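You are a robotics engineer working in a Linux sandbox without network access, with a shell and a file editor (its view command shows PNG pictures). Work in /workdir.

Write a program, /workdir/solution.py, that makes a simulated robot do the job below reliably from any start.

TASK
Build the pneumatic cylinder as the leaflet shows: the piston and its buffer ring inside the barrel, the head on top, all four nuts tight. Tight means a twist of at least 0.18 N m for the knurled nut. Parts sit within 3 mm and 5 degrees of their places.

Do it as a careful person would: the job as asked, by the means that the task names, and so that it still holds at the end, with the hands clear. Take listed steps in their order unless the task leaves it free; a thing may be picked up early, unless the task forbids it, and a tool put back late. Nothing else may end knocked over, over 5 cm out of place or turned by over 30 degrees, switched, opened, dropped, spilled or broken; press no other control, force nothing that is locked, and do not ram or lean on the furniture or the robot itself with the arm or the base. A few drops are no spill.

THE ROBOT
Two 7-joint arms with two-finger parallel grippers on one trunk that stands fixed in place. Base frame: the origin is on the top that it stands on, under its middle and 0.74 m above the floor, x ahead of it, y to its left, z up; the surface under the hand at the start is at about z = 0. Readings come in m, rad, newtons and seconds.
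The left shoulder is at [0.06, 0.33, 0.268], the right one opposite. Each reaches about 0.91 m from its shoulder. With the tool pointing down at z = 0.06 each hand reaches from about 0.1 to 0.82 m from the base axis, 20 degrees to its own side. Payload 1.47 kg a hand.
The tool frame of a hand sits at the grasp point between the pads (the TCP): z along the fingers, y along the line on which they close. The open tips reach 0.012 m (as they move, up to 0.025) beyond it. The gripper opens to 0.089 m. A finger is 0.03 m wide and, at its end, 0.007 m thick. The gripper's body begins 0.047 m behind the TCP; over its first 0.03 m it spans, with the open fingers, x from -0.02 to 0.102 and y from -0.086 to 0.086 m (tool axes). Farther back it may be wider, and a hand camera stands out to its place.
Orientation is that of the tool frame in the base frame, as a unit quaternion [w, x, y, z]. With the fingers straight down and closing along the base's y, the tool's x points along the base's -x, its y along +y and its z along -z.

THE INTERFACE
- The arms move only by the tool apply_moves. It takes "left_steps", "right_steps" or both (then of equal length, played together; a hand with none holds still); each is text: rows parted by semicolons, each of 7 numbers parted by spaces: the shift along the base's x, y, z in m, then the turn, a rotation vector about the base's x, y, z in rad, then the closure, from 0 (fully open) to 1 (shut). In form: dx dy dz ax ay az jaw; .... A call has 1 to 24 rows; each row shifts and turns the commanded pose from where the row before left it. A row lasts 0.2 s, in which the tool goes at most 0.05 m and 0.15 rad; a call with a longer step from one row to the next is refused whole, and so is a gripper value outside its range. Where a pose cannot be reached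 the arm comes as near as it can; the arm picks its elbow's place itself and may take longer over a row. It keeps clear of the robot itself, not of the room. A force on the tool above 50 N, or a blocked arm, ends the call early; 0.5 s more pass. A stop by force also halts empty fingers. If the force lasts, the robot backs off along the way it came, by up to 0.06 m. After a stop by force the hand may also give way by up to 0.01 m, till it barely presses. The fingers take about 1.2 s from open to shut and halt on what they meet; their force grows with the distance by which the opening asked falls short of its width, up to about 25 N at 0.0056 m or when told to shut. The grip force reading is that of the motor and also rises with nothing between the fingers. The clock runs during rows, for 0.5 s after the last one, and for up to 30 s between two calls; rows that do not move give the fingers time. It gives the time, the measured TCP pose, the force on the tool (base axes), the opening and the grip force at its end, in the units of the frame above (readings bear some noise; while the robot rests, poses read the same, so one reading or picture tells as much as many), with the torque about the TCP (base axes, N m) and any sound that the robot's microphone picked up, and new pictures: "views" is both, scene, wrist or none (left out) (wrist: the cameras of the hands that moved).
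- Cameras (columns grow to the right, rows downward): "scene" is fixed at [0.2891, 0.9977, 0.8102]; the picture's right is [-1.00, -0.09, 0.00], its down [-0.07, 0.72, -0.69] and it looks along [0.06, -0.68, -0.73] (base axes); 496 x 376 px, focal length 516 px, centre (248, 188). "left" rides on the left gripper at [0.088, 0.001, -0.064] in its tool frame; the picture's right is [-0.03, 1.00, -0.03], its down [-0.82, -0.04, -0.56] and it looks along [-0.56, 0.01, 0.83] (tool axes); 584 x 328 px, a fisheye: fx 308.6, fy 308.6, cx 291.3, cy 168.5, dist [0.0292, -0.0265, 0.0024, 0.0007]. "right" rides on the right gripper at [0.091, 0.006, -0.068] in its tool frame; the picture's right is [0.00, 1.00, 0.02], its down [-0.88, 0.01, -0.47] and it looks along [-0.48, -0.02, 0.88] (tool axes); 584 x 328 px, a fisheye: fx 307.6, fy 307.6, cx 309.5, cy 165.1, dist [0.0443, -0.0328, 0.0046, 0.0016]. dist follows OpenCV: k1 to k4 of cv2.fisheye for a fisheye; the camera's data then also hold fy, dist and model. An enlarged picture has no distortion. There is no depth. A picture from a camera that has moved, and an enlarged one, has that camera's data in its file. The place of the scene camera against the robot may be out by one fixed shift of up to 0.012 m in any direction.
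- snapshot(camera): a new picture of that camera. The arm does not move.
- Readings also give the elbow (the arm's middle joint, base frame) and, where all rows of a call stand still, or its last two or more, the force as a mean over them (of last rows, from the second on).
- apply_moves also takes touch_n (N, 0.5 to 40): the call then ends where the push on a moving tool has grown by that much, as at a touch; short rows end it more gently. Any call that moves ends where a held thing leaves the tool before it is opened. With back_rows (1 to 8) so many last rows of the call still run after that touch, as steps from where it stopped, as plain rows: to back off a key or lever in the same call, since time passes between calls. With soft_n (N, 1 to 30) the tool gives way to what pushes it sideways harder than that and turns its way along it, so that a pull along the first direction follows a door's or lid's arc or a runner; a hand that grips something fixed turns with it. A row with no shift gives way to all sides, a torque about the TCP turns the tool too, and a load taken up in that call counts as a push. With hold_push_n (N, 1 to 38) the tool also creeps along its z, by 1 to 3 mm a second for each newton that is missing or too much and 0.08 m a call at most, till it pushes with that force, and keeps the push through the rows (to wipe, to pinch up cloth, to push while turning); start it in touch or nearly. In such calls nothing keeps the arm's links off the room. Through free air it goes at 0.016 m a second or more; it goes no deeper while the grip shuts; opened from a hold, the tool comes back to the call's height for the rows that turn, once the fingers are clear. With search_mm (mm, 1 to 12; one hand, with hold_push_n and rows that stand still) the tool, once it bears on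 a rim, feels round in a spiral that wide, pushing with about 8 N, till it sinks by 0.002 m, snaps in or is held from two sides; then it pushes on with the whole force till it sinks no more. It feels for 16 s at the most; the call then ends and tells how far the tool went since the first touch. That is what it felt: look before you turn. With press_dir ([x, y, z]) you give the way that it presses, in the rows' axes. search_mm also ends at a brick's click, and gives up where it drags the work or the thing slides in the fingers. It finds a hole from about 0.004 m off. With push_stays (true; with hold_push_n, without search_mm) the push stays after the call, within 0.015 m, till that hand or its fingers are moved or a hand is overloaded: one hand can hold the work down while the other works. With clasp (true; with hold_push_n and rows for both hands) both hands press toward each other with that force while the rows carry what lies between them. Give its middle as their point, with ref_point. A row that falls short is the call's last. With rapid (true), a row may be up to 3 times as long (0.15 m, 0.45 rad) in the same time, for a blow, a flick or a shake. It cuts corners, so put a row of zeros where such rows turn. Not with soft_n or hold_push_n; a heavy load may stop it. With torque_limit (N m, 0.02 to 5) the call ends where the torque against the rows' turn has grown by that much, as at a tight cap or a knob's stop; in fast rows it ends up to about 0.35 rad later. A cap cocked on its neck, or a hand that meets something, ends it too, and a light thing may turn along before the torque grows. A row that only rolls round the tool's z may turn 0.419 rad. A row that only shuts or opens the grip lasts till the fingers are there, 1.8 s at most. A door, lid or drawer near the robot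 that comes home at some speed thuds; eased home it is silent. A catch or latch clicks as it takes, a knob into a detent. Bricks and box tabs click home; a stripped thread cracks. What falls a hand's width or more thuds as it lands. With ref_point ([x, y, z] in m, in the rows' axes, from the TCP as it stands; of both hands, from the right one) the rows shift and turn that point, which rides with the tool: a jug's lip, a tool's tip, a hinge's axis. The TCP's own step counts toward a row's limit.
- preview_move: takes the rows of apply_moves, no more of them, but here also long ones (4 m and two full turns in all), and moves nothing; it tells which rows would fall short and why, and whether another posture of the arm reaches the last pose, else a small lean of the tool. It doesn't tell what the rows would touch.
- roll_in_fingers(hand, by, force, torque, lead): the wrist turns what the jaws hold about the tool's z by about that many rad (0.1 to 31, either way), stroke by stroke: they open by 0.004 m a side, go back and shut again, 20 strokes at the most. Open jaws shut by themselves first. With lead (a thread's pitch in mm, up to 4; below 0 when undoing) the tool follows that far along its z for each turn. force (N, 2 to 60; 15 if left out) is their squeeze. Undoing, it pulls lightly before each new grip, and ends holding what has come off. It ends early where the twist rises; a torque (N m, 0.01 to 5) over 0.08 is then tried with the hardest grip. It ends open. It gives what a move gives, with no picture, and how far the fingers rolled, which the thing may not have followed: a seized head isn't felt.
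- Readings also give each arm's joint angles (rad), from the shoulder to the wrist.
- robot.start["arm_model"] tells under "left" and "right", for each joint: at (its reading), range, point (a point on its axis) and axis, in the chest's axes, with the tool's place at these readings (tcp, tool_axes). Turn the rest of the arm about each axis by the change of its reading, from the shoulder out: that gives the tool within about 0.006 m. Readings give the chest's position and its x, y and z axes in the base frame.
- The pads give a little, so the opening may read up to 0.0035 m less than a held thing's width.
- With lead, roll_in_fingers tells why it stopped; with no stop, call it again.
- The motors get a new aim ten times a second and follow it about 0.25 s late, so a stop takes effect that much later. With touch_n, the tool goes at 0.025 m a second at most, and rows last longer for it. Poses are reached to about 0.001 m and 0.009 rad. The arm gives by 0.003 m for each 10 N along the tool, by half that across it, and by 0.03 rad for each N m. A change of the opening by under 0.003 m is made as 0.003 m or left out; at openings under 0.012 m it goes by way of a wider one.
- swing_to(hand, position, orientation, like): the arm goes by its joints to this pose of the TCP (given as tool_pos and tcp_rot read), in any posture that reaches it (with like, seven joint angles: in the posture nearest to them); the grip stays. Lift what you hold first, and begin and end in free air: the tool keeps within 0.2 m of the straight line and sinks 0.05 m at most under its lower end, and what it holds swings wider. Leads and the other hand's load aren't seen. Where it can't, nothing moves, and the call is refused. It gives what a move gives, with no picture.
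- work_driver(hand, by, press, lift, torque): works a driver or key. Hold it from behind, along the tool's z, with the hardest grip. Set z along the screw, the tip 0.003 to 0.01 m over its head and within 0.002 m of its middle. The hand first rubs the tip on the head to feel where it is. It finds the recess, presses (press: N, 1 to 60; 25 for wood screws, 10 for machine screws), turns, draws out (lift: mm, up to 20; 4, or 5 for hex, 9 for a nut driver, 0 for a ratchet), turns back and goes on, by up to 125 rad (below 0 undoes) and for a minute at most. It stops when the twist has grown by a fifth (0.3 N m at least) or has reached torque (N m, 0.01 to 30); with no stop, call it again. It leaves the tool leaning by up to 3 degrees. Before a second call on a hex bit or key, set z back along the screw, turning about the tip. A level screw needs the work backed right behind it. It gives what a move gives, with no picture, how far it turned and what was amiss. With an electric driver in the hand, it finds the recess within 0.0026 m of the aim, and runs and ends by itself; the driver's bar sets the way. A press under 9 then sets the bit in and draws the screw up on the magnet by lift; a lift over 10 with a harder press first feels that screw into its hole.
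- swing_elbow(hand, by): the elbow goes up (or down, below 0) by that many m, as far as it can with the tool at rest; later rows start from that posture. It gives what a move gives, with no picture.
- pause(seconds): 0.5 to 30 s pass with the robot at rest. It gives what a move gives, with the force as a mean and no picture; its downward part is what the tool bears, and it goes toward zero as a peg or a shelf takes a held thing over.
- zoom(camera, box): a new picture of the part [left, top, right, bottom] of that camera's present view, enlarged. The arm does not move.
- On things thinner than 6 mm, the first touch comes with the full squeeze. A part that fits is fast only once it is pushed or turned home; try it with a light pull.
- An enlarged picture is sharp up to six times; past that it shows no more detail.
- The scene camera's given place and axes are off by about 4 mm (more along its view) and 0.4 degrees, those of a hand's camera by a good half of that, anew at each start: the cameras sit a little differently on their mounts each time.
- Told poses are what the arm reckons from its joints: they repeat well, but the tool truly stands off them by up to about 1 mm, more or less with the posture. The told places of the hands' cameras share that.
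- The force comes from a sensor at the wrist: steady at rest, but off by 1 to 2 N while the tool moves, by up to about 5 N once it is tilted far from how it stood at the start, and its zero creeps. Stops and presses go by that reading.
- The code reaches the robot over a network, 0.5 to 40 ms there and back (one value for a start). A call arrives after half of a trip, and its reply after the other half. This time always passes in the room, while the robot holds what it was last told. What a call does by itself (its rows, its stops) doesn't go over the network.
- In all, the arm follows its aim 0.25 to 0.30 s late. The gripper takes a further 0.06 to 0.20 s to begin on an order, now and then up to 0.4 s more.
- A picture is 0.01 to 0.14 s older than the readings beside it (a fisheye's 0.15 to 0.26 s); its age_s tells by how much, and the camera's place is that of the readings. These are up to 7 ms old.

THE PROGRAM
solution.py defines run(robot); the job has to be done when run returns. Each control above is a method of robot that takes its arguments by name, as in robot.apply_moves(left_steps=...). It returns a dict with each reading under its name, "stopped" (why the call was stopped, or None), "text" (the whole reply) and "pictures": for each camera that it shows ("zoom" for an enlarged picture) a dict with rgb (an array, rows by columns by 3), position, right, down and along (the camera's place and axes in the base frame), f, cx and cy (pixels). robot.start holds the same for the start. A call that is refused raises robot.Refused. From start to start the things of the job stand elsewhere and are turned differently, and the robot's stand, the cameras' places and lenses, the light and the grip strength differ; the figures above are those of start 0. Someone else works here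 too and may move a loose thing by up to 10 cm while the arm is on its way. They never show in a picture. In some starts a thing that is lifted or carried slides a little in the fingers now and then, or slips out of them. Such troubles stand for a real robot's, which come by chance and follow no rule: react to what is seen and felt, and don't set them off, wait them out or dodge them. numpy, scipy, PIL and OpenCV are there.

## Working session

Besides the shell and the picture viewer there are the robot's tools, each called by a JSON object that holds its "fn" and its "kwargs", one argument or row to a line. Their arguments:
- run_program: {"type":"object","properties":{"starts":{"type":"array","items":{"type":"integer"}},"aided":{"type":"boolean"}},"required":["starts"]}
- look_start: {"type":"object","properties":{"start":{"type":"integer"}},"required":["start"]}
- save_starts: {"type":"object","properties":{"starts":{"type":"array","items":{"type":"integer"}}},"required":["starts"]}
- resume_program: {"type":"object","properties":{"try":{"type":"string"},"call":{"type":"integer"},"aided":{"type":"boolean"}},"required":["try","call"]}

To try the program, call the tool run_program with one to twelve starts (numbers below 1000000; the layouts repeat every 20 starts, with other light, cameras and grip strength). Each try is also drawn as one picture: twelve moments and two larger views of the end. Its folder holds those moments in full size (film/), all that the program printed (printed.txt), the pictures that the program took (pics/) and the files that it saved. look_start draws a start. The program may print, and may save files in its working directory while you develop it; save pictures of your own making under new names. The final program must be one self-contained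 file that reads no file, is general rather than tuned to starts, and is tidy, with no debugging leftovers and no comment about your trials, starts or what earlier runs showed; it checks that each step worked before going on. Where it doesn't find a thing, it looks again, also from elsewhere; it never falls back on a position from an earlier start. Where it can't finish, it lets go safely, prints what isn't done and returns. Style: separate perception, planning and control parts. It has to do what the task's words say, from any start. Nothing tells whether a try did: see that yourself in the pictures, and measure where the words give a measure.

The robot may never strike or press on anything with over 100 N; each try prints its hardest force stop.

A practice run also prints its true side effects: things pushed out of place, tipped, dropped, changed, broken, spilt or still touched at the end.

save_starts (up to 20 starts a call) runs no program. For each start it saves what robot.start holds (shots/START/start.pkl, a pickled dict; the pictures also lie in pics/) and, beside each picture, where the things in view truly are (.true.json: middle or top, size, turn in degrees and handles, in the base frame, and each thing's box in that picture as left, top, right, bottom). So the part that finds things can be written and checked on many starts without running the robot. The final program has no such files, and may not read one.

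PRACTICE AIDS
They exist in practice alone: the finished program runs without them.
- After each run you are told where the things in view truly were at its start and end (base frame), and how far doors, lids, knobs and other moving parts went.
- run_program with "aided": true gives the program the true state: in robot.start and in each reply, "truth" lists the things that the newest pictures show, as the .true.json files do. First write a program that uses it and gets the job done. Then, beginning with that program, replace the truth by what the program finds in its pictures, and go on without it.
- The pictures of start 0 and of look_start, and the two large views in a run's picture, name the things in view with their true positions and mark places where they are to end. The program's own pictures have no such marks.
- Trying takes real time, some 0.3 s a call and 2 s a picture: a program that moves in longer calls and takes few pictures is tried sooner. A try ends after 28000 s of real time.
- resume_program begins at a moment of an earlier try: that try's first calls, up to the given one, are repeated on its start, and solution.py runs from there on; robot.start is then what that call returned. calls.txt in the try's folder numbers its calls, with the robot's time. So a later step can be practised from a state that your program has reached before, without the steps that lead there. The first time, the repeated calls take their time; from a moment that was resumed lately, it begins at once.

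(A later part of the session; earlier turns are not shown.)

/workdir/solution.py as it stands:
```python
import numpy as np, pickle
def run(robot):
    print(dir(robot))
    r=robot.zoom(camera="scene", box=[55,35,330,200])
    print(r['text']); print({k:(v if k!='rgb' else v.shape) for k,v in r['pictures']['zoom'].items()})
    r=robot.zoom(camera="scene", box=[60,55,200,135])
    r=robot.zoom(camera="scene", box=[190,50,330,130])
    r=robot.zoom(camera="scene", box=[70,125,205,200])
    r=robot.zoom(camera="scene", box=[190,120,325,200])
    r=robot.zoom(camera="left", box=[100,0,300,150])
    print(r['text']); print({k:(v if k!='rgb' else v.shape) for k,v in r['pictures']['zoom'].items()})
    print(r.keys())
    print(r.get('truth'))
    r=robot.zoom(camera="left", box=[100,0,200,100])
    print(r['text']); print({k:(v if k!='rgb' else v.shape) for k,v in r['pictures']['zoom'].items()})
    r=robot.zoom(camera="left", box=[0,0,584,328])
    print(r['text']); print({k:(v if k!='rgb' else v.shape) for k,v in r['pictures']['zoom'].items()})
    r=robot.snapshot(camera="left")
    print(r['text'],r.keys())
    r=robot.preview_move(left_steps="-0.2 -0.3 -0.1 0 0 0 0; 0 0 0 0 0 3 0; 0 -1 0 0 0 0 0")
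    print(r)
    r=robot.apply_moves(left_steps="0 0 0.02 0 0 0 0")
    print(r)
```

```bash
cd /workdir && ls -R runs/002_start6 && cat runs/002_start6/printed.txt | cut -c1-2500; cat runs/002_start6/calls.txt
```

```text
runs/002_start6:
calls.txt
film
film.png
pics
printed.txt
solution.py

runs/002_start6/film:
00_0s.png
01_0s.png
02_0s.png
03_0s.png
04_0s.png
05_0s.png
06_1s.png
07_1s.png
08_1s.png
09_1s.png
10_1s.png
11_1s.png

runs/002_start6/pics:
000_left.json
000_left.png
000_right.json
000_right.png
000_scene.json
000_scene.png
001_zoom.json
001_zoom.png
002_zoom.json
002_zoom.png
003_zoom.json
003_zoom.png
004_zoom.json
004_zoom.png
005_zoom.json
005_zoom.png
006_zoom.json
006_zoom.png
007_zoom.json
007_zoom.png
008_zoom.json
008_zoom.png
009_left.json
009_left.png
['Refused', '__class__', '__copy__', '__deepcopy__', '__delattr__', '__dict__', '__dir__', '__doc__', '__eq__', '__firstlineno__', '__format__', '__ge__', '__getattr__', '__getattribute__', '__getstate__', '__gt__', '__hash__', '__init__', '__init_subclass__', '__le__', '__lt__', '__module__', '__ne__', '__new__', '__reduce__', '__reduce_ex__', '__repr__', '__setattr__', '__sizeof__', '__static_attributes__', '__str__', '__subclasshook__', '__weakref__', '_answer', '_n', 'start']
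1.80 times; it has an f, cx and cy of its own
{'position': array([0.076 , 0.2761, 0.9884]), 'right': array([-0.7412, -0.6713,  0.    ]), 'down': array([-0.6162,  0.6804, -0.3967]), 'along': array([ 0.2663, -0.2941, -0.9179]), 'f': 931.6, 'cx': 348.1, 'cy': 315.2, 'age_s': 0.024, 'rgb': (376, 496, 3)}
2.10 times; it has an f, cx and cy of its own
{'position': array([0.3489, 0.4665, 0.3232]), 'right': array([ 0.0687,  0.997 , -0.0355]), 'down': array([ 0.816 , -0.0356,  0.577 ]), 'along': array([ 0.574 , -0.0686, -0.816 ]), 'f': 642.9, 'cx': 591.3, 'cy': 561.2, 'age_s': 0.213, 'rgb': (584, 584, 3)}
dict_keys(['stopped', 'text', '2.10 times; it has an f, cx and cy of its own', 'truth', 'pictures'])
[{'name': 'cylinder base', 'centre': [0.192, 0.199, 0.054], 'size': [0.125, 0.098, 0.12], 'yaw': 135.0, 'tilt': 0, 'foot_top_z': [-0.006, 0.114]}, {'name': 'cylinder barrel', 'centre': [0.287, 0.03, 0.032], 'size': [0.052, 0.052, 0.076], 'yaw': -177.0, 'tilt': 0, 'foot_top_z': [-0.006, 0.07]}, {'name': 'piston', 'centre': [0.17, 0.043, 0.05], 'size': [0.042, 0.042, 0.112], 'yaw': 109.0, 'tilt': 0, 'foot_top_z': [-0.006, 0.106]}, {'name': 'buffer ring', 'centre': [0.365, 0.35, 0.001], 'size': [0.032, 0.032, 0.015], 'yaw': 66.0, 'tilt': 0, 'foot_top_z': [-0.006, 0.009]}, {'name': 'cylinder head', 'centre': [0.417, 0.232, 0.011], 'size': [0.078, 0.078, 0.033], 'yaw': 95.0, 'tilt': 0, 'foot_top_z': [-0.006, 0.027]}, {'name': 'knurled nut', 'centre': [0.035, -0.08, 0.007], 'size': [0.028, 0.028, 0.027], 'yaw': -30.0, 'tilt': 0, 'foot_top_z': [-0.006, 0.021]}, {'name': 'knurled nut', 'centre': [0.198, -0.18, 0.007], 'size': [0.028, 0.028, 0.027], 'yaw': 87.0, 'tilt': 0, 'foot_top_z': [-0.006, 0.021]}, {'name': 'knurled nut', 'centre': [0.192, 0.095, 0.007], 'size': [0.028, 0.028, 0.027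], 'yaw': 100.0, 'tilt': 0, 'foot_top_z': [-0.006, 0.021]}, {'name': 'knurled nut', 'centre': [0.093, -0.039, 0.007], 'size': [0.028, 0.028, 0.027], 'yaw': 57.0, 'tilt': 0, 'foot_top_z': [-0.006, 0.021]}, {'name': 'cylinder leaflet', 'centre': [0.491, -0.042, 0.134], 'size': [0.442, 0.203, 0.279], 'yaw': -136.0, 'tilt': 0, 'foot_top_z': [-0.006, 0.273]}]
3.38 times; it has an f, cx and cy of its own
{'position': array([0.3489, 0.4665, 0.3232]), 'right': array([ 0.0687,  0.997 , -0.0355]), 'down': array([ 0.816 , -0.0357,  0.577 ]), 'along': array([ 0.574 , -0.0686, -0.8159]), 'f': 1038.2, 'cx': 954.9, 'cy': 818.7, 'age_s': 0.2, 'rgb': (584, 584, 3)}
0.44 times; it has an f, cx and cy of its own
{'position': array([0.3489, 0.4665, 0.3233]), 'right': array([ 0.0687,  0.997 , -0.0355]), 'down': array([ 0.816 , -0.0357,  0.577 ]), 'along': array([ 0.574 , -0.0686, -0.8159]), 'f': 136.1, 'cx': 291.8, 'cy': 291.8, 'age_s': 0.21, 'rgb': (584, 584, 3)}
taken dict_keys(['stopped', 'text', 'taken', 'truth', 'pictures'])
{'stopped': None, 'text': "left hand would fall short: row 2, 3 (row 2: the arm would meet the robot's body; short by 0.0 m and 2.793 rad; no clear posture reaches the last pose from here)", 'left hand would fall short': "row 2, 3 (row 2: the arm would meet the robot's body; short by 0.0 m and 2.793 rad; no clear posture reaches the last pose from here)", 'truth': [{'name': 'cylinder base', 'centre': [0.192, 0.199, 0.054], 'size': [0.125, 0.098, 0.12], 'yaw': 135.0, 'tilt': 0, 'foot_top_z': [-0.006, 0.114]}, {'name': 'cylinder barrel', 'centre': [0.287, 0.03, 0.032], 'size': [0.052, 0.052, 0.076], 'yaw': -177.0, 'tilt': 0, 'foot_top_z': [-0.006, 0.07]}, {'name': 'piston', 'centre': [0.17, 0.043, 0.05], 'size': [0.042, 0.042, 0.112], 'yaw': 109.0, 'tilt': 0, 'foot_top_z':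 [-0.006, 0.106]}, {'name': 'buffer ring', 'centre': [0.365, 0.35, 0.001], 'size': [0.032, 0.032, 0.015], 'yaw': 66.0, 'tilt': 0, 'foot_top_z': [-0.006, 0.009]}, {'name': 'cylinder head', 'centre': [0.417, 0.232, 0.011], 'size': [0.078, 0.078, 0.033], 'yaw': 95.0, 'tilt': 0, 'foot_top_z': [-0.006, 0.027]}, {'name': 'knurled nut', 'centre': [0.035, -0.08, 0.007], 'size': [0.028, 0.028, 0.027], 'yaw': -30.0, 'tilt': 0, 'foot_top_z': [-0.006, 0.021]}, {'name': 'knurled nut', 'centre': [0.198, -0.18, 0.007], 'size': [0.028, 0.028, 0.027], 'yaw': 87.0, 'tilt': 0, 'foot_top_z': [-0.006, 0.021]}, {'name': 'knurled nut', 'centre': [0.192, 0.095, 0.007], 'size': [0.028, 0.028, 0.027], 'yaw': 100.0, 'tilt': 0, 'foot_top_z': [-0.006, 0.021]}, {'name': 'knurled nut', 'centre': [0.093, -0.039, 0.007], 'size': [0.028, 0.028, 0.027], 'yaw': 57.0, 'tilt': 0, 'foot_top_z': [-0.006, 0.021]}, {'name': 'cylinder leaflet', 'centre': [0.491, -0.042, 0.134], 'size': [0.442, 0.203, 0.279], 'yaw': -136.0, 'tilt': 0, 'foot_top_z': [-0.006, 0.273]}], 'pictures': {}}
{'stopped': None, 'text': "t: 0.9\nleft_tool_pos: [0.4335, 0.4707, 0.278]\nleft_tcp_rot: [0.0, 0.0, 1.0, 0.0]\nleft_contact_force: [0.1, -0.1, 0.0]\nleft_torque: [0.01, 0.02, 0.0]\nleft_finger_gap: 0.0888\nleft_finger_force: 0.1\nleft_joint angles: [-1.18, -0.361, 0.714, 2.162, 0.244, 1.267, 2.567]\nleft_elbow: [0.0671, 0.2559, 0.5559]\nright_tool_pos: [0.4895, -0.0377, 0.3468]\nright_tcp_rot: [0.0, -0.001, 1.0, 0.0]\nright_contact_force: [0.0, -0.2, 0.0]\nright_torque: [0.03, 0.01, 0.0]\nright_finger_gap: 0.0888\nright_finger_force: 0.0\nright_joint angles: [0.126, 0.169, 0.531, 1.52, -0.086, 1.477, -2.485]\nright_elbow: [0.1501, -0.2921, 0.5491]\nleft joints allow a turn about the tool's z of: [5.76, -1.222]\nchest position: [-0.0001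, -0.0, 0.2681]\nchest axes: [[1.0, 0.0, 0.0], [0.0, 1.0, 0.0], [0.0, 0.0, 1.0]]", 't': 0.9, 'left_tool_pos': [0.4335, 0.4707, 0.278], 'left_tcp_rot': [0.0, 0.0, 1.0, 0.0], 'left_contact_force': [0.1, -0.1, 0.0], 'left_torque': [0.01, 0.02, 0.0], 'left_finger_gap': 0.0888, 'left_finger_force': 0.1, 'left_joint angles': [-1.18, -0.361, 0.714, 2.162, 0.244, 1.267, 2.567], 'left_elbow': [0.0671, 0.2559, 0.5559], 'right_tool_pos': [0.4895, -0.0377, 0.3468], 'right_tcp_rot': [0.0, -0.001, 1.0, 0.0], 'right_contact_force': [0.0, -0.2, 0.0], 'right_torque': [0.03, 0.01, 0.0], 'right_finger_gap': 0.0888, 'right_finger_force': 0.0, 'right_joint angles': [0.126, 0.169, 0.531, 1.52, -0.086, 1.477, -2.485], 'right_elbow': [0.1501, -0.2921, 0.5491], "left joints allow a turn about the tool's z of": [5.76, -1.222], 'chest position': [-0.0001, -0.0, 0.2681], 'chest axes': [[1.0, 0.0, 0.0], [0.0, 1.0, 0.0], [0.0, 0.0, 1.0]], 'truth': [{'name': 'cylinder base', 'centre': [0.192, 0.199, 0.054], 'size': [0.125, 0.098, 0.12], 'yaw': 135.0, 'tilt': 0, 'foot_top_z': [-0.006, 0.114]}, {'name': 'cylinder barrel', 'centre': [0.287, 0.03, 0.032], 'size': [0.052, 0.052, 0.076], 'yaw': -177.0, 'tilt': 0, 'foot_top_z': [-0.006, 0.07]}, {'name': 'piston', 'centre': [0.17, 0.043, 0.05], 'size': [0.042, 0.042, 0.112], 'yaw': 109.0, 'tilt': 0, 'foot_top_z': [-0.006, 0.106]}, {'name': 'buffer ring', 'centre': [0.365, 0.35, 0.001], 'size': [0.032, 0.032, 0.015], 'yaw': 66.0, 'tilt': 0, 'foot_top_z': [-0.006, 0.009]}, {'name': 'cylinder head', 'centre': [0.417, 0.232, 0.011], 'size': [0.078, 0.078, 0.033], 'yaw': 95.0, 'tilt': 0, 'foot_top_z': [-0.006, 0.027]}, {'name': 'knurled nut', 'centre': [0.035, -0.08, 0.007], 'size': [0.028, 0.028, 0.027], 'yaw': -30.0,
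1 0.0 s zoom
2 0.0 s zoom
3 0.1 s zoom
4 0.1 s zoom
5 0.1 s zoom
6 0.1 s zoom
7 0.1 s zoom
8 0.1 s zoom
9 0.1 s snapshot
10 0.1 s preview_move
11 0.9 s apply_moves
```

View /workdir/runs/002_start6/film.png

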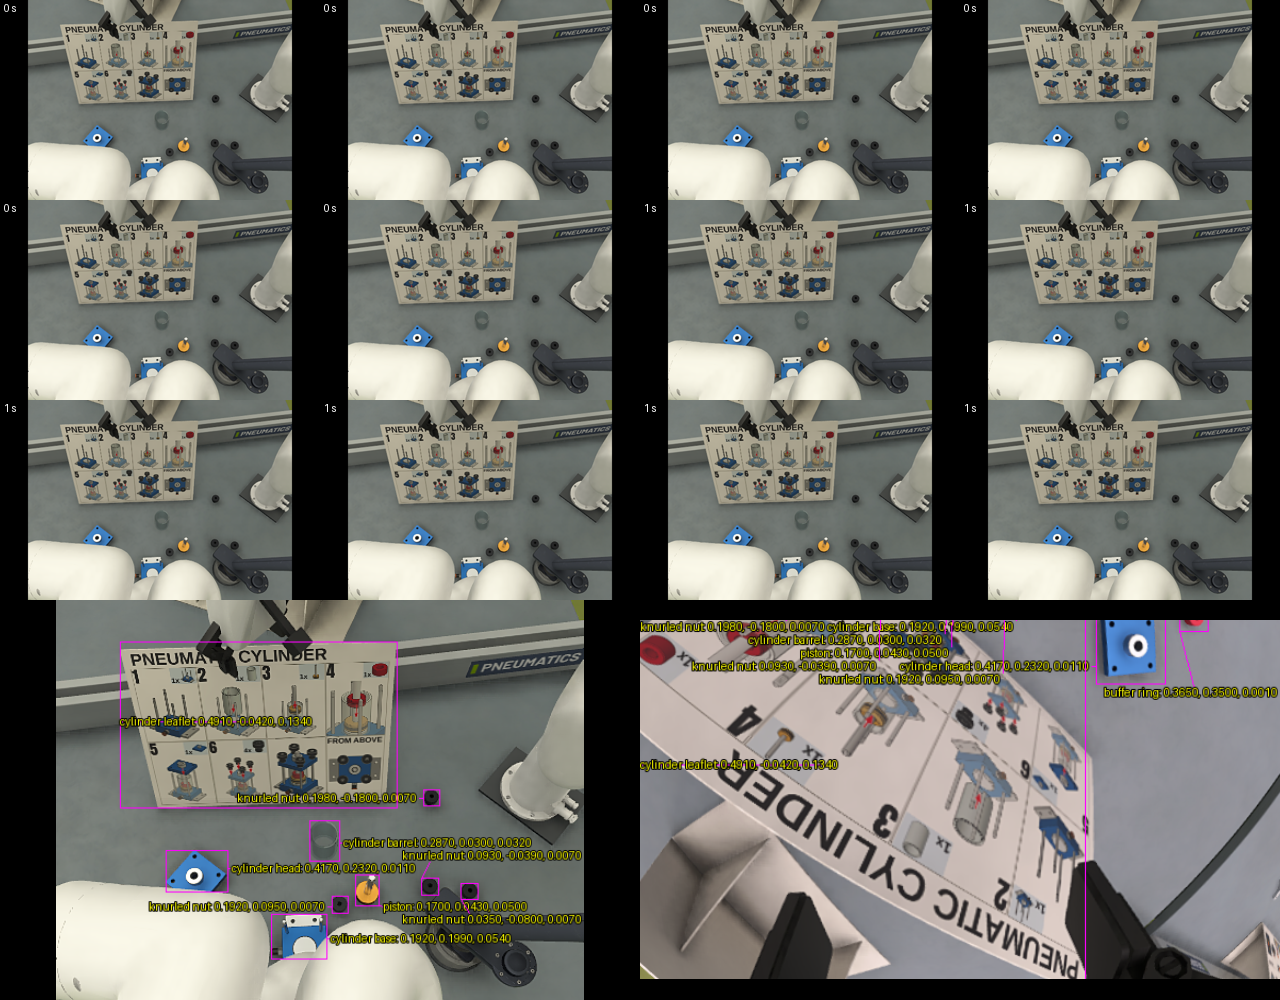

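```bash
cd /workdir && mkdir -p tools && cat > tools/mont.py <<'E'
import sys,cv2,numpy as np
def mont(files,cols,out,scale=1.0,label=True):
    ims=[cv2.imread(f) if isinstance(f,str) else f for f in files]
    ims=[cv2.resize(i,None,fx=scale,fy=scale,interpolation=cv2.INTER_AREA if scale<1 else cv2.INTER_CUBIC) for i in ims]
    h=max(i.shape[0] for i in ims);w=max(i.shape[1] for i in ims)
    rows=(len(ims)+cols-1)//cols
    M=np.zeros((rows*h,cols*w,3),np.uint8)
    for k,i in enumerate(ims):
        i=i.copy()
        if label and isinstance(files[k],str):
            cv2.putText(i,files[k].split('/')[-1][:-4],(3,12),0,0.4,(0,255,255),1)
        M[k//cols*h:k//cols*h+i.shape[0],k%cols*w:k%cols*w+i.shape[1]]=i
    cv2.imwrite(out,M)
if __name__=='__main__':
    mont(sys.argv[4:],int(sys.argv[2]),sys.argv[1],float(sys.argv[3]))
E
python3 tools/mont.py /tmp/m.png 2 1.6 runs/002_start6/pics/00[2-5]_zoom.png
```

```text
(no output)
```

View /tmp/m.png

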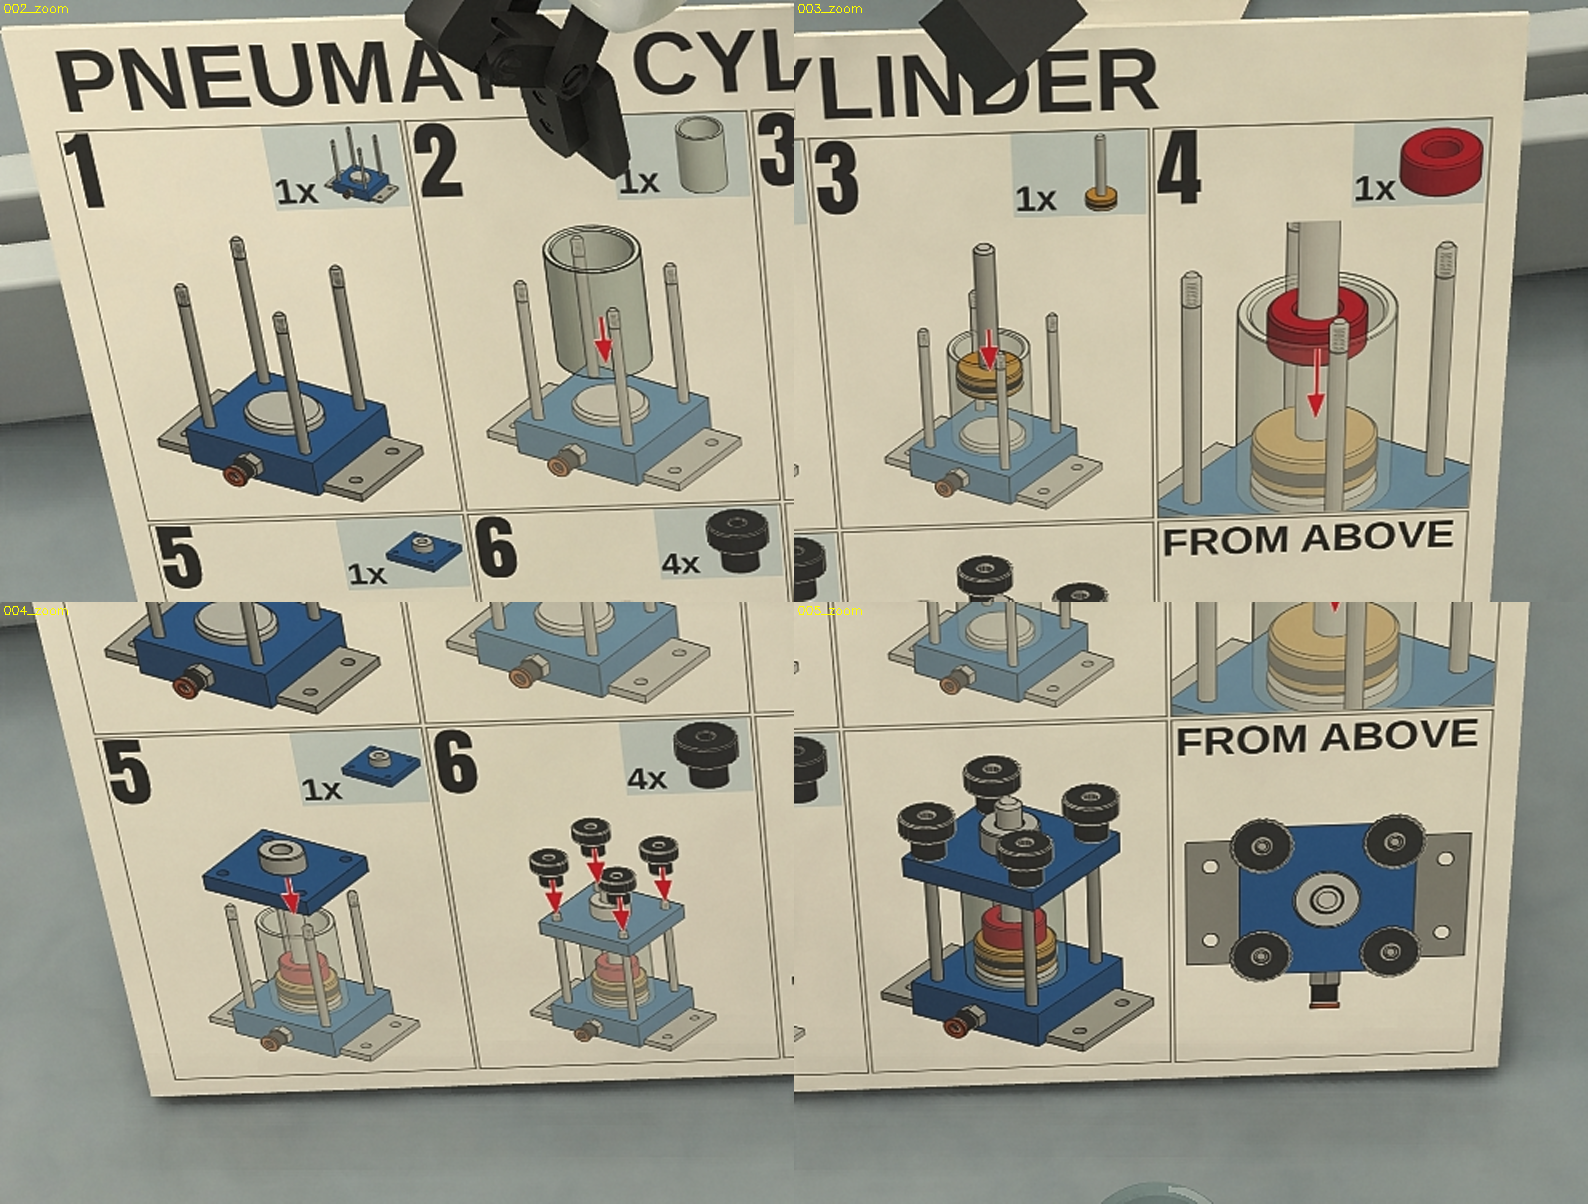

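```bash
cd /workdir && mkdir -p dev && cat > dev/plib.py <<'E'
import numpy as np, cv2, pickle, time
from scipy.spatial.transform import Rotation as Rot
def Rq(q): return Rot.from_quat([q[1],q[2],q[3],q[0]]).as_matrix()
def Rz(a): return Rot.from_rotvec([0,0,a]).as_matrix()
DOWN=np.diag([-1.,1,-1])
def down(yaw,pitch=0.): return Rz(yaw)@DOWN@Rot.from_rotvec([0,pitch,0]).as_matrix()
def proj(p,X):
    X=np.atleast_2d(X)-p['position']
    c=np.stack([X@p['right'],X@p['down'],X@p['along']],1)
    if 'dist' in p:
        r=np.hypot(c[:,0],c[:,1]);th=np.arctan2(r,c[:,2]);k=p['dist']
        td=th*(1+k[0]*th**2+k[1]*th**4+k[2]*th**6+k[3]*th**8)
        s=td/np.maximum(r,1e-9)
    else: s=1/c[:,2]
    return np.stack([p['cx']+p['f']*c[:,0]*s,p['cy']+p['f']*c[:,1]*s],1)
class Arm:
    def __init__(s,robot,h):
        s.r=robot;s.h=h;s.upd(robot.start);s.jaw=max(0,1-s.gap/0.089) if s.last[h+'_finger_force']<5 else 1.
    def upd(s,r):
        s.last=r;h=s.h
        s.p=np.array(r[h+'_tool_pos']);s.R=Rq(r[h+'_tcp_rot']);s.F=np.array(r[h+'_contact_force']);s.gap=r[h+'_finger_gap']
        s.T=np.array(r[h+'_torque']);s.q=np.array(r[h+'_joint angles'])
        return r
    def show(s,tag=''):
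        r=s.last
        extra=[l for l in r['text'].split('\n') if not l.startswith(('left_','right_','chest','t:','left joints','right joints'))]
        print(tag,'t',r['t'],'p',s.p,'rv',np.round(Rot.from_matrix(s.R@DOWN).as_rotvec(),3),'F',s.F,'T',s.T,'gap',s.gap,r[s.h+'_finger_force'],r['stopped'],extra)
    def rows(s,rows,**kw):
        txt=';'.join(' '.join('%.6f'%v for v in r) for r in rows)
        s.jaw=rows[-1][6]
        return s.upd(s.r.apply_moves(**{s.h+'_steps':txt},**kw))
    def go(s,p=None,R=None,jaw=None,step=0.04,rstep=0.14,**kw):
        p=s.p if p is None else np.array(p);R=s.R if R is None else R;jaw=s.jaw if jaw is None else jaw
        d=p-s.p;w=Rot.from_matrix(R@s.R.T).as_rotvec()
        n=int(max(1,np.ceil(np.linalg.norm(d)/step),np.ceil(np.linalg.norm(w)/rstep)))
        row=[*(d/n),*(w/n),jaw]
        while n>0:
            r=s.rows([row]*min(n,24),**kw);n-=24
            if r['stopped']: break
        return r
    def grip(s,jaw): return s.rows([[0]*6+[jaw]])
    def open_to(s,g): return s.grip(1-g/0.089)
    def zoom_at(s,X,rad,pic=None):
        p=pic or s.r.snapshot(camera=s.h)['pictures'][s.h]
        uv=proj(p,X)[0];k=rad/np.linalg.norm(np.array(X)-p['position'])*p['f']
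        box=[int(max(0,uv[0]-k)),int(max(0,uv[1]-k)),int(min(584,uv[0]+k)),int(min(328,uv[1]+k))]
        return s.r.zoom(camera=s.h,box=box)['pictures']['zoom'],p
    def view(s,X,dist,yaw,pitch=0.):
        R=down(yaw,pitch)
        cam=np.array([0.09,0,-0.066]);al=np.array([-0.45,0,0.893])
        return s.go(np.array(X)-R@(cam+al*dist),R)
def truth(r):
    T={}
    for t in r['truth']:
        T.setdefault(t['name'].split()[-1],[]).append(t)
    return T
E
cat > dev/p1.py <<'E'
def run(robot):
    T=truth(robot.start);L=Arm(robot,'left');pics={}
    for i in range(3):
        L.rows([[0,0,0,0,0,0,0]]);L.show('zero')
    for i in range(4):
        L.rows([[0.0003,0,0,0,0,0,0]]);L.show('+.3')
    for i in range(4):
        L.rows([[-0.0003,0,0,0,0,0,0]]);L.show('-.3')
    b=np.array(T['base'][0]['centre'])
    for k,(yaw,pitch,d) in enumerate([(0,0,0.22),(0.9,0,0.22),(-0.9,0,0.22),(0,0.45,0.24)]):
        L.view(b,d,yaw,pitch);L.show('base')
        pics['base%d'%k]=L.zoom_at(b,0.075)[0]
    for name,rad,d in [('barrel',0.045,0.18),('head',0.05,0.17),('nut',0.02,0.15),('ring',0.02,0.15),('piston',0.055,0.2)]:
        L.go([L.p[0],L.p[1],0.2],down(0))
        c=np.array(T[name][0]['centre'])
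        L.go([c[0],c[1],0.2])
        for k,(yaw,pitch) in enumerate([(0,0),(0.7,0),(0,0.45)]):
            L.view(c,d,yaw,pitch);L.show(name)
            pics[name+str(k)]=L.zoom_at(c,rad)[0]
    L.go([L.p[0],L.p[1],0.2],down(0))
    L.go([0.3,0.2,0.42],down(0,0.5),views='both');L.show()
    L.go([0.25,0.15,0.42],down(0,0.8),views='both');L.show()
    pickle.dump(pics,open('pics.pkl','wb'))
E
cat dev/plib.py dev/p1.py > solution.py
```

```text
(no output)
```

{"fn": "run_program", "kwargs": {
  "starts": [0],
  "aided": true
}}

```text
start 0: the program ran to its end; ended at 60 s after 81 calls; force stops 0; side effects: none; picture: runs/003_start0/film.png
truly, at the start (base frame, m): cylinder base middle [0.409, 0.527, 0.052], turned 110.0 degrees; cylinder barrel middle [0.58, 0.563, 0.033], turned -157.0 degrees; piston middle [0.32, 0.137, 0.049], turned -151.0 degrees; buffer ring middle [0.331, 0.249, 0.006], turned 23.0 degrees; cylinder head middle [0.498, 0.405, 0.015], turned -58.0 degrees; knurled nut middle [0.32, 0.334, 0.012], turned -43.0 degrees; knurled nut middle [0.262, 0.362, 0.012], turned 73.0 degrees; knurled nut middle [0.167, 0.083, 0.012], turned -68.0 degrees; knurled nut middle [0.125, -0.062, 0.012], turned -69.0 degrees; cylinder leaflet middle [0.562, 0.077, 0.137], turned -136.0 degrees
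truly, at the end (base frame, m): cylinder base middle [0.409, 0.527, 0.052], turned 110.0 degrees; cylinder barrel middle [0.58, 0.563, 0.033], turned -157.0 degrees; piston middle [0.32, 0.137, 0.049], turned -151.0 degrees; buffer ring middle [0.331, 0.249, 0.006], turned 23.0 degrees; cylinder head middle [0.498, 0.405, 0.015], turned -58.0 degrees; knurled nut middle [0.32, 0.334, 0.012], turned -43.0 degrees; knurled nut middle [0.262, 0.362, 0.012], turned 73.0 degrees; knurled nut middle [0.167, 0.083, 0.012], turned -68.0 degrees; knurled nut middle [0.125, -0.062, 0.012], turned -69.0 degrees; cylinder leaflet middle [0.562, 0.077, 0.137], turned -136.0 degrees
21.5 p [0.5889 0.5629 0.1288] rv [ 0.    -0.002 -0.004] F [0.3 0.  0.9] T [-0.01  0.04  0.01] gap 0.089 0.1 None []
barrel t 23.3 p [0.5867 0.5691 0.1279] rv [-0.004 -0.008  0.707] F [0.3 0.4 0.1] T [-0.04  0.05  0.01] gap 0.089 0.1 None []
barrel t 25.3 p [0.6265 0.5633 0.1133] rv [0.004 0.436 0.028] F [-0.2  0.2 -0.1] T [ 0.   -0.04  0.01] gap 0.089 0.0 None []
head t 29.8 p [0.5114 0.4056 0.1007] rv [ 0.     0.006 -0.006] F [ 0.5 -0.2  0.6] T [0.03 0.08 0.  ] gap 0.089 0.1 None []
head t 31.7 p [0.5091 0.4127 0.1012] rv [ 0.002 -0.006  0.696] F [0.  0.  0.8] T [0. 0. 0.] gap 0.089 0.0 None []
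head t 33.5 p [0.5468 0.4062 0.086 ] rv [0.002 0.452 0.006] F [0.1 0.2 0.3] T [-0.02 -0.02  0.02] gap 0.089 0.0 None []
nut t 38.1 p [0.3419 0.3341 0.0804] rv [0.004 0.006 0.006] F [ 0.1 -0.2  0.5] T [0.02 0.03 0.  ] gap 0.089 0.1 None []
nut t 39.8 p [0.3376 0.3494 0.0799] rv [-0.002 -0.004  0.696] F [-0.2  0.   0.3] T [ 0.   -0.02  0.  ] gap 0.089 0.0 None []
nut t 41.6 p [0.3708 0.3331 0.0625] rv [ 0.     0.45  -0.004] F [0.3 0.5 0.2] T [-0.05  0.    0.04] gap 0.089 0.1 None []
ring t 45.7 p [0.3539 0.25   0.0741] rv [-0.002  0.006  0.   ] F [-0.2  0.4 -0.3] T [-0.05 -0.03 -0.01] gap 0.089 0.0 None []
ring t 47.5 p [0.3495 0.2596 0.0741] rv [-0.002  0.     0.54 ] F [ 0.2 -0.1  0.4] T [0.01 0.03 0.  ] gap 0.089 0.1 None ["left hand out of reach, approached as far as the arm can: row 6 (row 6: the arm would meet the robot's body; short by 0.002 m and 0.122 rad)"]
ring t 49.2 p [0.3815 0.2487 0.0582] rv [ 0.     0.448 -0.004] F [-0.1  0.1 -0.2] T [-0.02 -0.01  0.03] gap 0.089 0.1 None []
piston t 53.0 p [0.3205 0.1368 0.162 ] rv [0.006 0.002 0.006] F [-0.3  0.4  0.4] T [-0.07 -0.02  0.  ] gap 0.089 0.0 None []
piston t 54.2 p [0.3203 0.1364 0.1609] rv [ 0.006 -0.002  0.239] F [0.  0.3 0.4] T [-0.03  0.    0.  ] gap 0.089 0.1 None ["left hand out of reach, approached as far as the arm can: row 3 (row 3: the arm would meet the robot's body; short by 0.0 m and 0.14 rad)"]
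piston t 55.0 p [0.3202 0.1365 0.161 ] rv [ 0.006 -0.002  0.237] F [0.1 0.1 0.7] T [-0.01  0.03  0.01] gap 0.089 0.1 None ["left hand out of reach, approached as far as the arm can: row 1 (row 1: the arm would meet the robot's body; short by 0.012 m and 0.122 rad)"]
 t 57.9 p [0.3    0.2008 0.4197] rv [ 0.004  0.489 -0.002] F [-0.3  0.3  0. ] T [-0.04 -0.05  0.04] gap 0.089 0.0 None []
 t 59.6 p [0.2496 0.1495 0.4204] rv [0.004 0.81  0.002] F [0.2 0.6 0. ] T [-0.04 -0.02  0.09] gap 0.089 0.1 None []
```

```bash
cd /workdir; d=$(ls -d runs/* | tail -1); ls $d $d/pics | tr '\n' ' '; cat $d/printed.txt
```

```text
runs/003_start0: calls.txt film film.png pics pics.pkl printed.txt solution.py  runs/003_start0/pics: 000_left.json 000_left.png 000_right.json 000_right.png 000_scene.json 000_scene.png 015_left.json 015_left.png 016_zoom.json 016_zoom.png 018_left.json 018_left.png 019_zoom.json 019_zoom.png 022_left.json 022_left.png 023_zoom.json 023_zoom.png 025_left.json 025_left.png 026_zoom.json 026_zoom.png 031_left.json 031_left.png 032_zoom.json 032_zoom.png 034_left.json 034_left.png 035_zoom.json 035_zoom.png 037_left.json 037_left.png 038_zoom.json 038_zoom.png 043_left.json 043_left.png 044_zoom.json 044_zoom.png 046_left.json 046_left.png 047_zoom.json 047_zoom.png 050_left.json 050_left.png 051_zoom.json 051_zoom.png 055_left.json 055_left.png 056_zoom.json 056_zoom.png 059_left.json 059_left.png 060_zoom.json 060_zoom.png 062_left.json 062_left.png 063_zoom.json 063_zoom.png 068_left.json 068_left.png 069_zoom.json 069_zoom.png 071_left.json 071_left.png 072_zoom.json 072_zoom.png 074_left.json 074_left.png 075_zoom.json 075_zoom.png 080_left.json 080_left.png 081_zoom.json 081_zoom.png 083_left.json 083_left.png 084_zoom.json 084_zoom.png 086_left.json 086_left.png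 087_zoom.json 087_zoom.png 089_left.json 089_left.png 089_scene.json 089_scene.png 090_left.json 090_left.png 090_scene.json 090_scene.png zero t 1.3 p [0.3948 0.5049 0.3215] rv [ 0.     0.    -0.002] F [-0.1  0.  -0.1] T [ 0.   -0.01  0.  ] gap 0.089 0.1 None []
zero t 2.1 p [0.3948 0.5049 0.3215] rv [ 0.     0.    -0.002] F [-0.1 -0.1  0.2] T [ 0.01 -0.02  0.  ] gap 0.089 0.0 None []
zero t 2.8 p [0.3948 0.5049 0.3215] rv [ 0.     0.    -0.002] F [0.1 0.1 0.1] T [-0.01  0.02  0.  ] gap 0.089 0.1 None []
+.3 t 3.6 p [0.3948 0.5049 0.3215] rv [ 0.     0.    -0.002] F [0. 0. 0.] T [0.   0.01 0.  ] gap 0.089 0.1 None []
+.3 t 4.3 p [0.3948 0.5049 0.3216] rv [ 0.     0.    -0.002] F [0.  0.1 0.2] T [-0.02  0.01  0.  ] gap 0.089 0.1 None []
+.3 t 5.1 p [0.3959 0.505  0.3213] rv [ 0.     0.    -0.002] F [0.1 0.1 0.3] T [-0.01  0.01  0.  ] gap 0.089 0.0 None []
+.3 t 5.8 p [0.3959 0.505  0.3213] rv [ 0.     0.    -0.002] F [0.  0.1 0.1] T [-0.02  0.    0.  ] gap 0.089 0.1 None []
-.3 t 6.6 p [0.3959 0.505  0.3213] rv [ 0.     0.    -0.002] F [0.2 0.  0.2] T [0.   0.03 0.  ] gap 0.089 0.1 None []
-.3 t 7.3 p [0.3959 0.505  0.3213] rv [ 0.     0.    -0.002] F [0.1 0.2 0.2] T [-0.02  0.02  0.  ] gap 0.089 0.1 None []
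-.3 t 8.1 p [0.3946 0.505  0.3215] rv [ 0.     0.    -0.002] F [0.  0.  0.2] T [0.01 0.   0.  ] gap 0.089 0.0 None []
-.3 t 8.8 p [0.3947 0.505  0.3215] rv [ 0.     0.    -0.002] F [0.1 0.2 0.2] T [-0.03  0.01  0.  ] gap 0.089 0.0 None []
base t 10.2 p [0.3998 0.5269 0.1817] rv [-0.002  0.002 -0.002] F [ 0.3 -0.1  0.1] T [0.01 0.04 0.  ] gap 0.089 0.2 None []
base t 12.2 p [0.4033 0.5197 0.1826] rv [ 0.    -0.002  0.904] F [ 0.4  0.1 -0.1] T [-0.02  0.06  0.  ] gap 0.089 0.1 None []
base t 15.4 p [0.4036 0.5336 0.1828] rv [-0.002  0.    -0.907] F [ 0.5 -0.2  0.2] T [0.03 0.07 0.  ] gap 0.089 0.1 None []
base t 17.6 p [0.4573 0.5273 0.1938] rv [0.    0.454 0.01 ] F [-0.2  0.2  0.1] T [-0.03 -0.05  0.03] gap 0.089 0.0 None []
barrel t 21.5 p [0.5889 0.5629 0.1288] rv [ 0.    -0.002 -0.004] F [0.3 0.  0.9] T [-0.01  0.04  0.01] gap 0.089 0.1 None []
barrel t 23.3 p [0.5867 0.5691 0.1279] rv [-0.004 -0.008  0.707] F [0.3 0.4 0.1] T [-0.04  0.05  0.01] gap 0.089 0.1 None []
barrel t 25.3 p [0.6265 0.5633 0.1133] rv [0.004 0.436 0.028] F [-0.2  0.2 -0.1] T [ 0.   -0.04  0.01] gap 0.089 0.0 None []
head t 29.8 p [0.5114 0.4056 0.1007] rv [ 0.     0.006 -0.006] F [ 0.5 -0.2  0.6] T [0.03 0.08 0.  ] gap 0.089 0.1 None []
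head t 31.7 p [0.5091 0.4127 0.1012] rv [ 0.002 -0.006  0.696] F [0.  0.  0.8] T [0. 0. 0.] gap 0.089 0.0 None []
head t 33.5 p [0.5468 0.4062 0.086 ] rv [0.002 0.452 0.006] F [0.1 0.2 0.3] T [-0.02 -0.02  0.02] gap 0.089 0.0 None []
nut t 38.1 p [0.3419 0.3341 0.0804] rv [0.004 0.006 0.006] F [ 0.1 -0.2  0.5] T [0.02 0.03 0.  ] gap 0.089 0.1 None []
nut t 39.8 p [0.3376 0.3494 0.0799] rv [-0.002 -0.004  0.696] F [-0.2  0.   0.3] T [ 0.   -0.02  0.  ] gap 0.089 0.0 None []
nut t 41.6 p [0.3708 0.3331 0.0625] rv [ 0.     0.45  -0.004] F [0.3 0.5 0.2] T [-0.05  0.    0.04] gap 0.089 0.1 None []
ring t 45.7 p [0.3539 0.25   0.0741] rv [-0.002  0.006  0.   ] F [-0.2  0.4 -0.3] T [-0.05 -0.03 -0.01] gap 0.089 0.0 None []
ring t 47.5 p [0.3495 0.2596 0.0741] rv [-0.002  0.     0.54 ] F [ 0.2 -0.1  0.4] T [0.01 0.03 0.  ] gap 0.089 0.1 None ["left hand out of reach, approached as far as the arm can: row 6 (row 6: the arm would meet the robot's body; short by 0.002 m and 0.122 rad)"]
ring t 49.2 p [0.3815 0.2487 0.0582] rv [ 0.     0.448 -0.004] F [-0.1  0.1 -0.2] T [-0.02 -0.01  0.03] gap 0.089 0.1 None []
piston t 53.0 p [0.3205 0.1368 0.162 ] rv [0.006 0.002 0.006] F [-0.3  0.4  0.4] T [-0.07 -0.02  0.  ] gap 0.089 0.0 None []
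piston t 54.2 p [0.3203 0.1364 0.1609] rv [ 0.006 -0.002  0.239] F [0.  0.3 0.4] T [-0.03  0.    0.  ] gap 0.089 0.1 None ["left hand out of reach, approached as far as the arm can: row 3 (row 3: the arm would meet the robot's body; short by 0.0 m and 0.14 rad)"]
piston t 55.0 p [0.3202 0.1365 0.161 ] rv [ 0.006 -0.002  0.237] F [0.1 0.1 0.7] T [-0.01  0.03  0.01] gap 0.089 0.1 None ["left hand out of reach, approached as far as the arm can: row 1 (row 1: the arm would meet the robot's body; short by 0.012 m and 0.122 rad)"]
 t 57.9 p [0.3    0.2008 0.4197] rv [ 0.004  0.489 -0.002] F [-0.3  0.3  0. ] T [-0.04 -0.05  0.04] gap 0.089 0.0 None []
 t 59.6 p [0.2496 0.1495 0.4204] rv [0.004 0.81  0.002] F [0.2 0.6 0. ] T [-0.04 -0.02  0.09] gap 0.089 0.1 None []
```

```bash
cd /workdir && d=runs/003_start0/pics; python3 tools/mont.py /tmp/m.png 3 1 $d/0{16,19,23,26,32,38}_zoom.png; python3 tools/mont.py /tmp/m2.png 3 1 $d/0{44,56,63,69,81,47}_zoom.png; python3 tools/mont.py /tmp/m3.png 3 1 $d/0{15,31,55,80,89,90}_left.png $d/0{89,90}_scene.png
```

```text
(no output)
```

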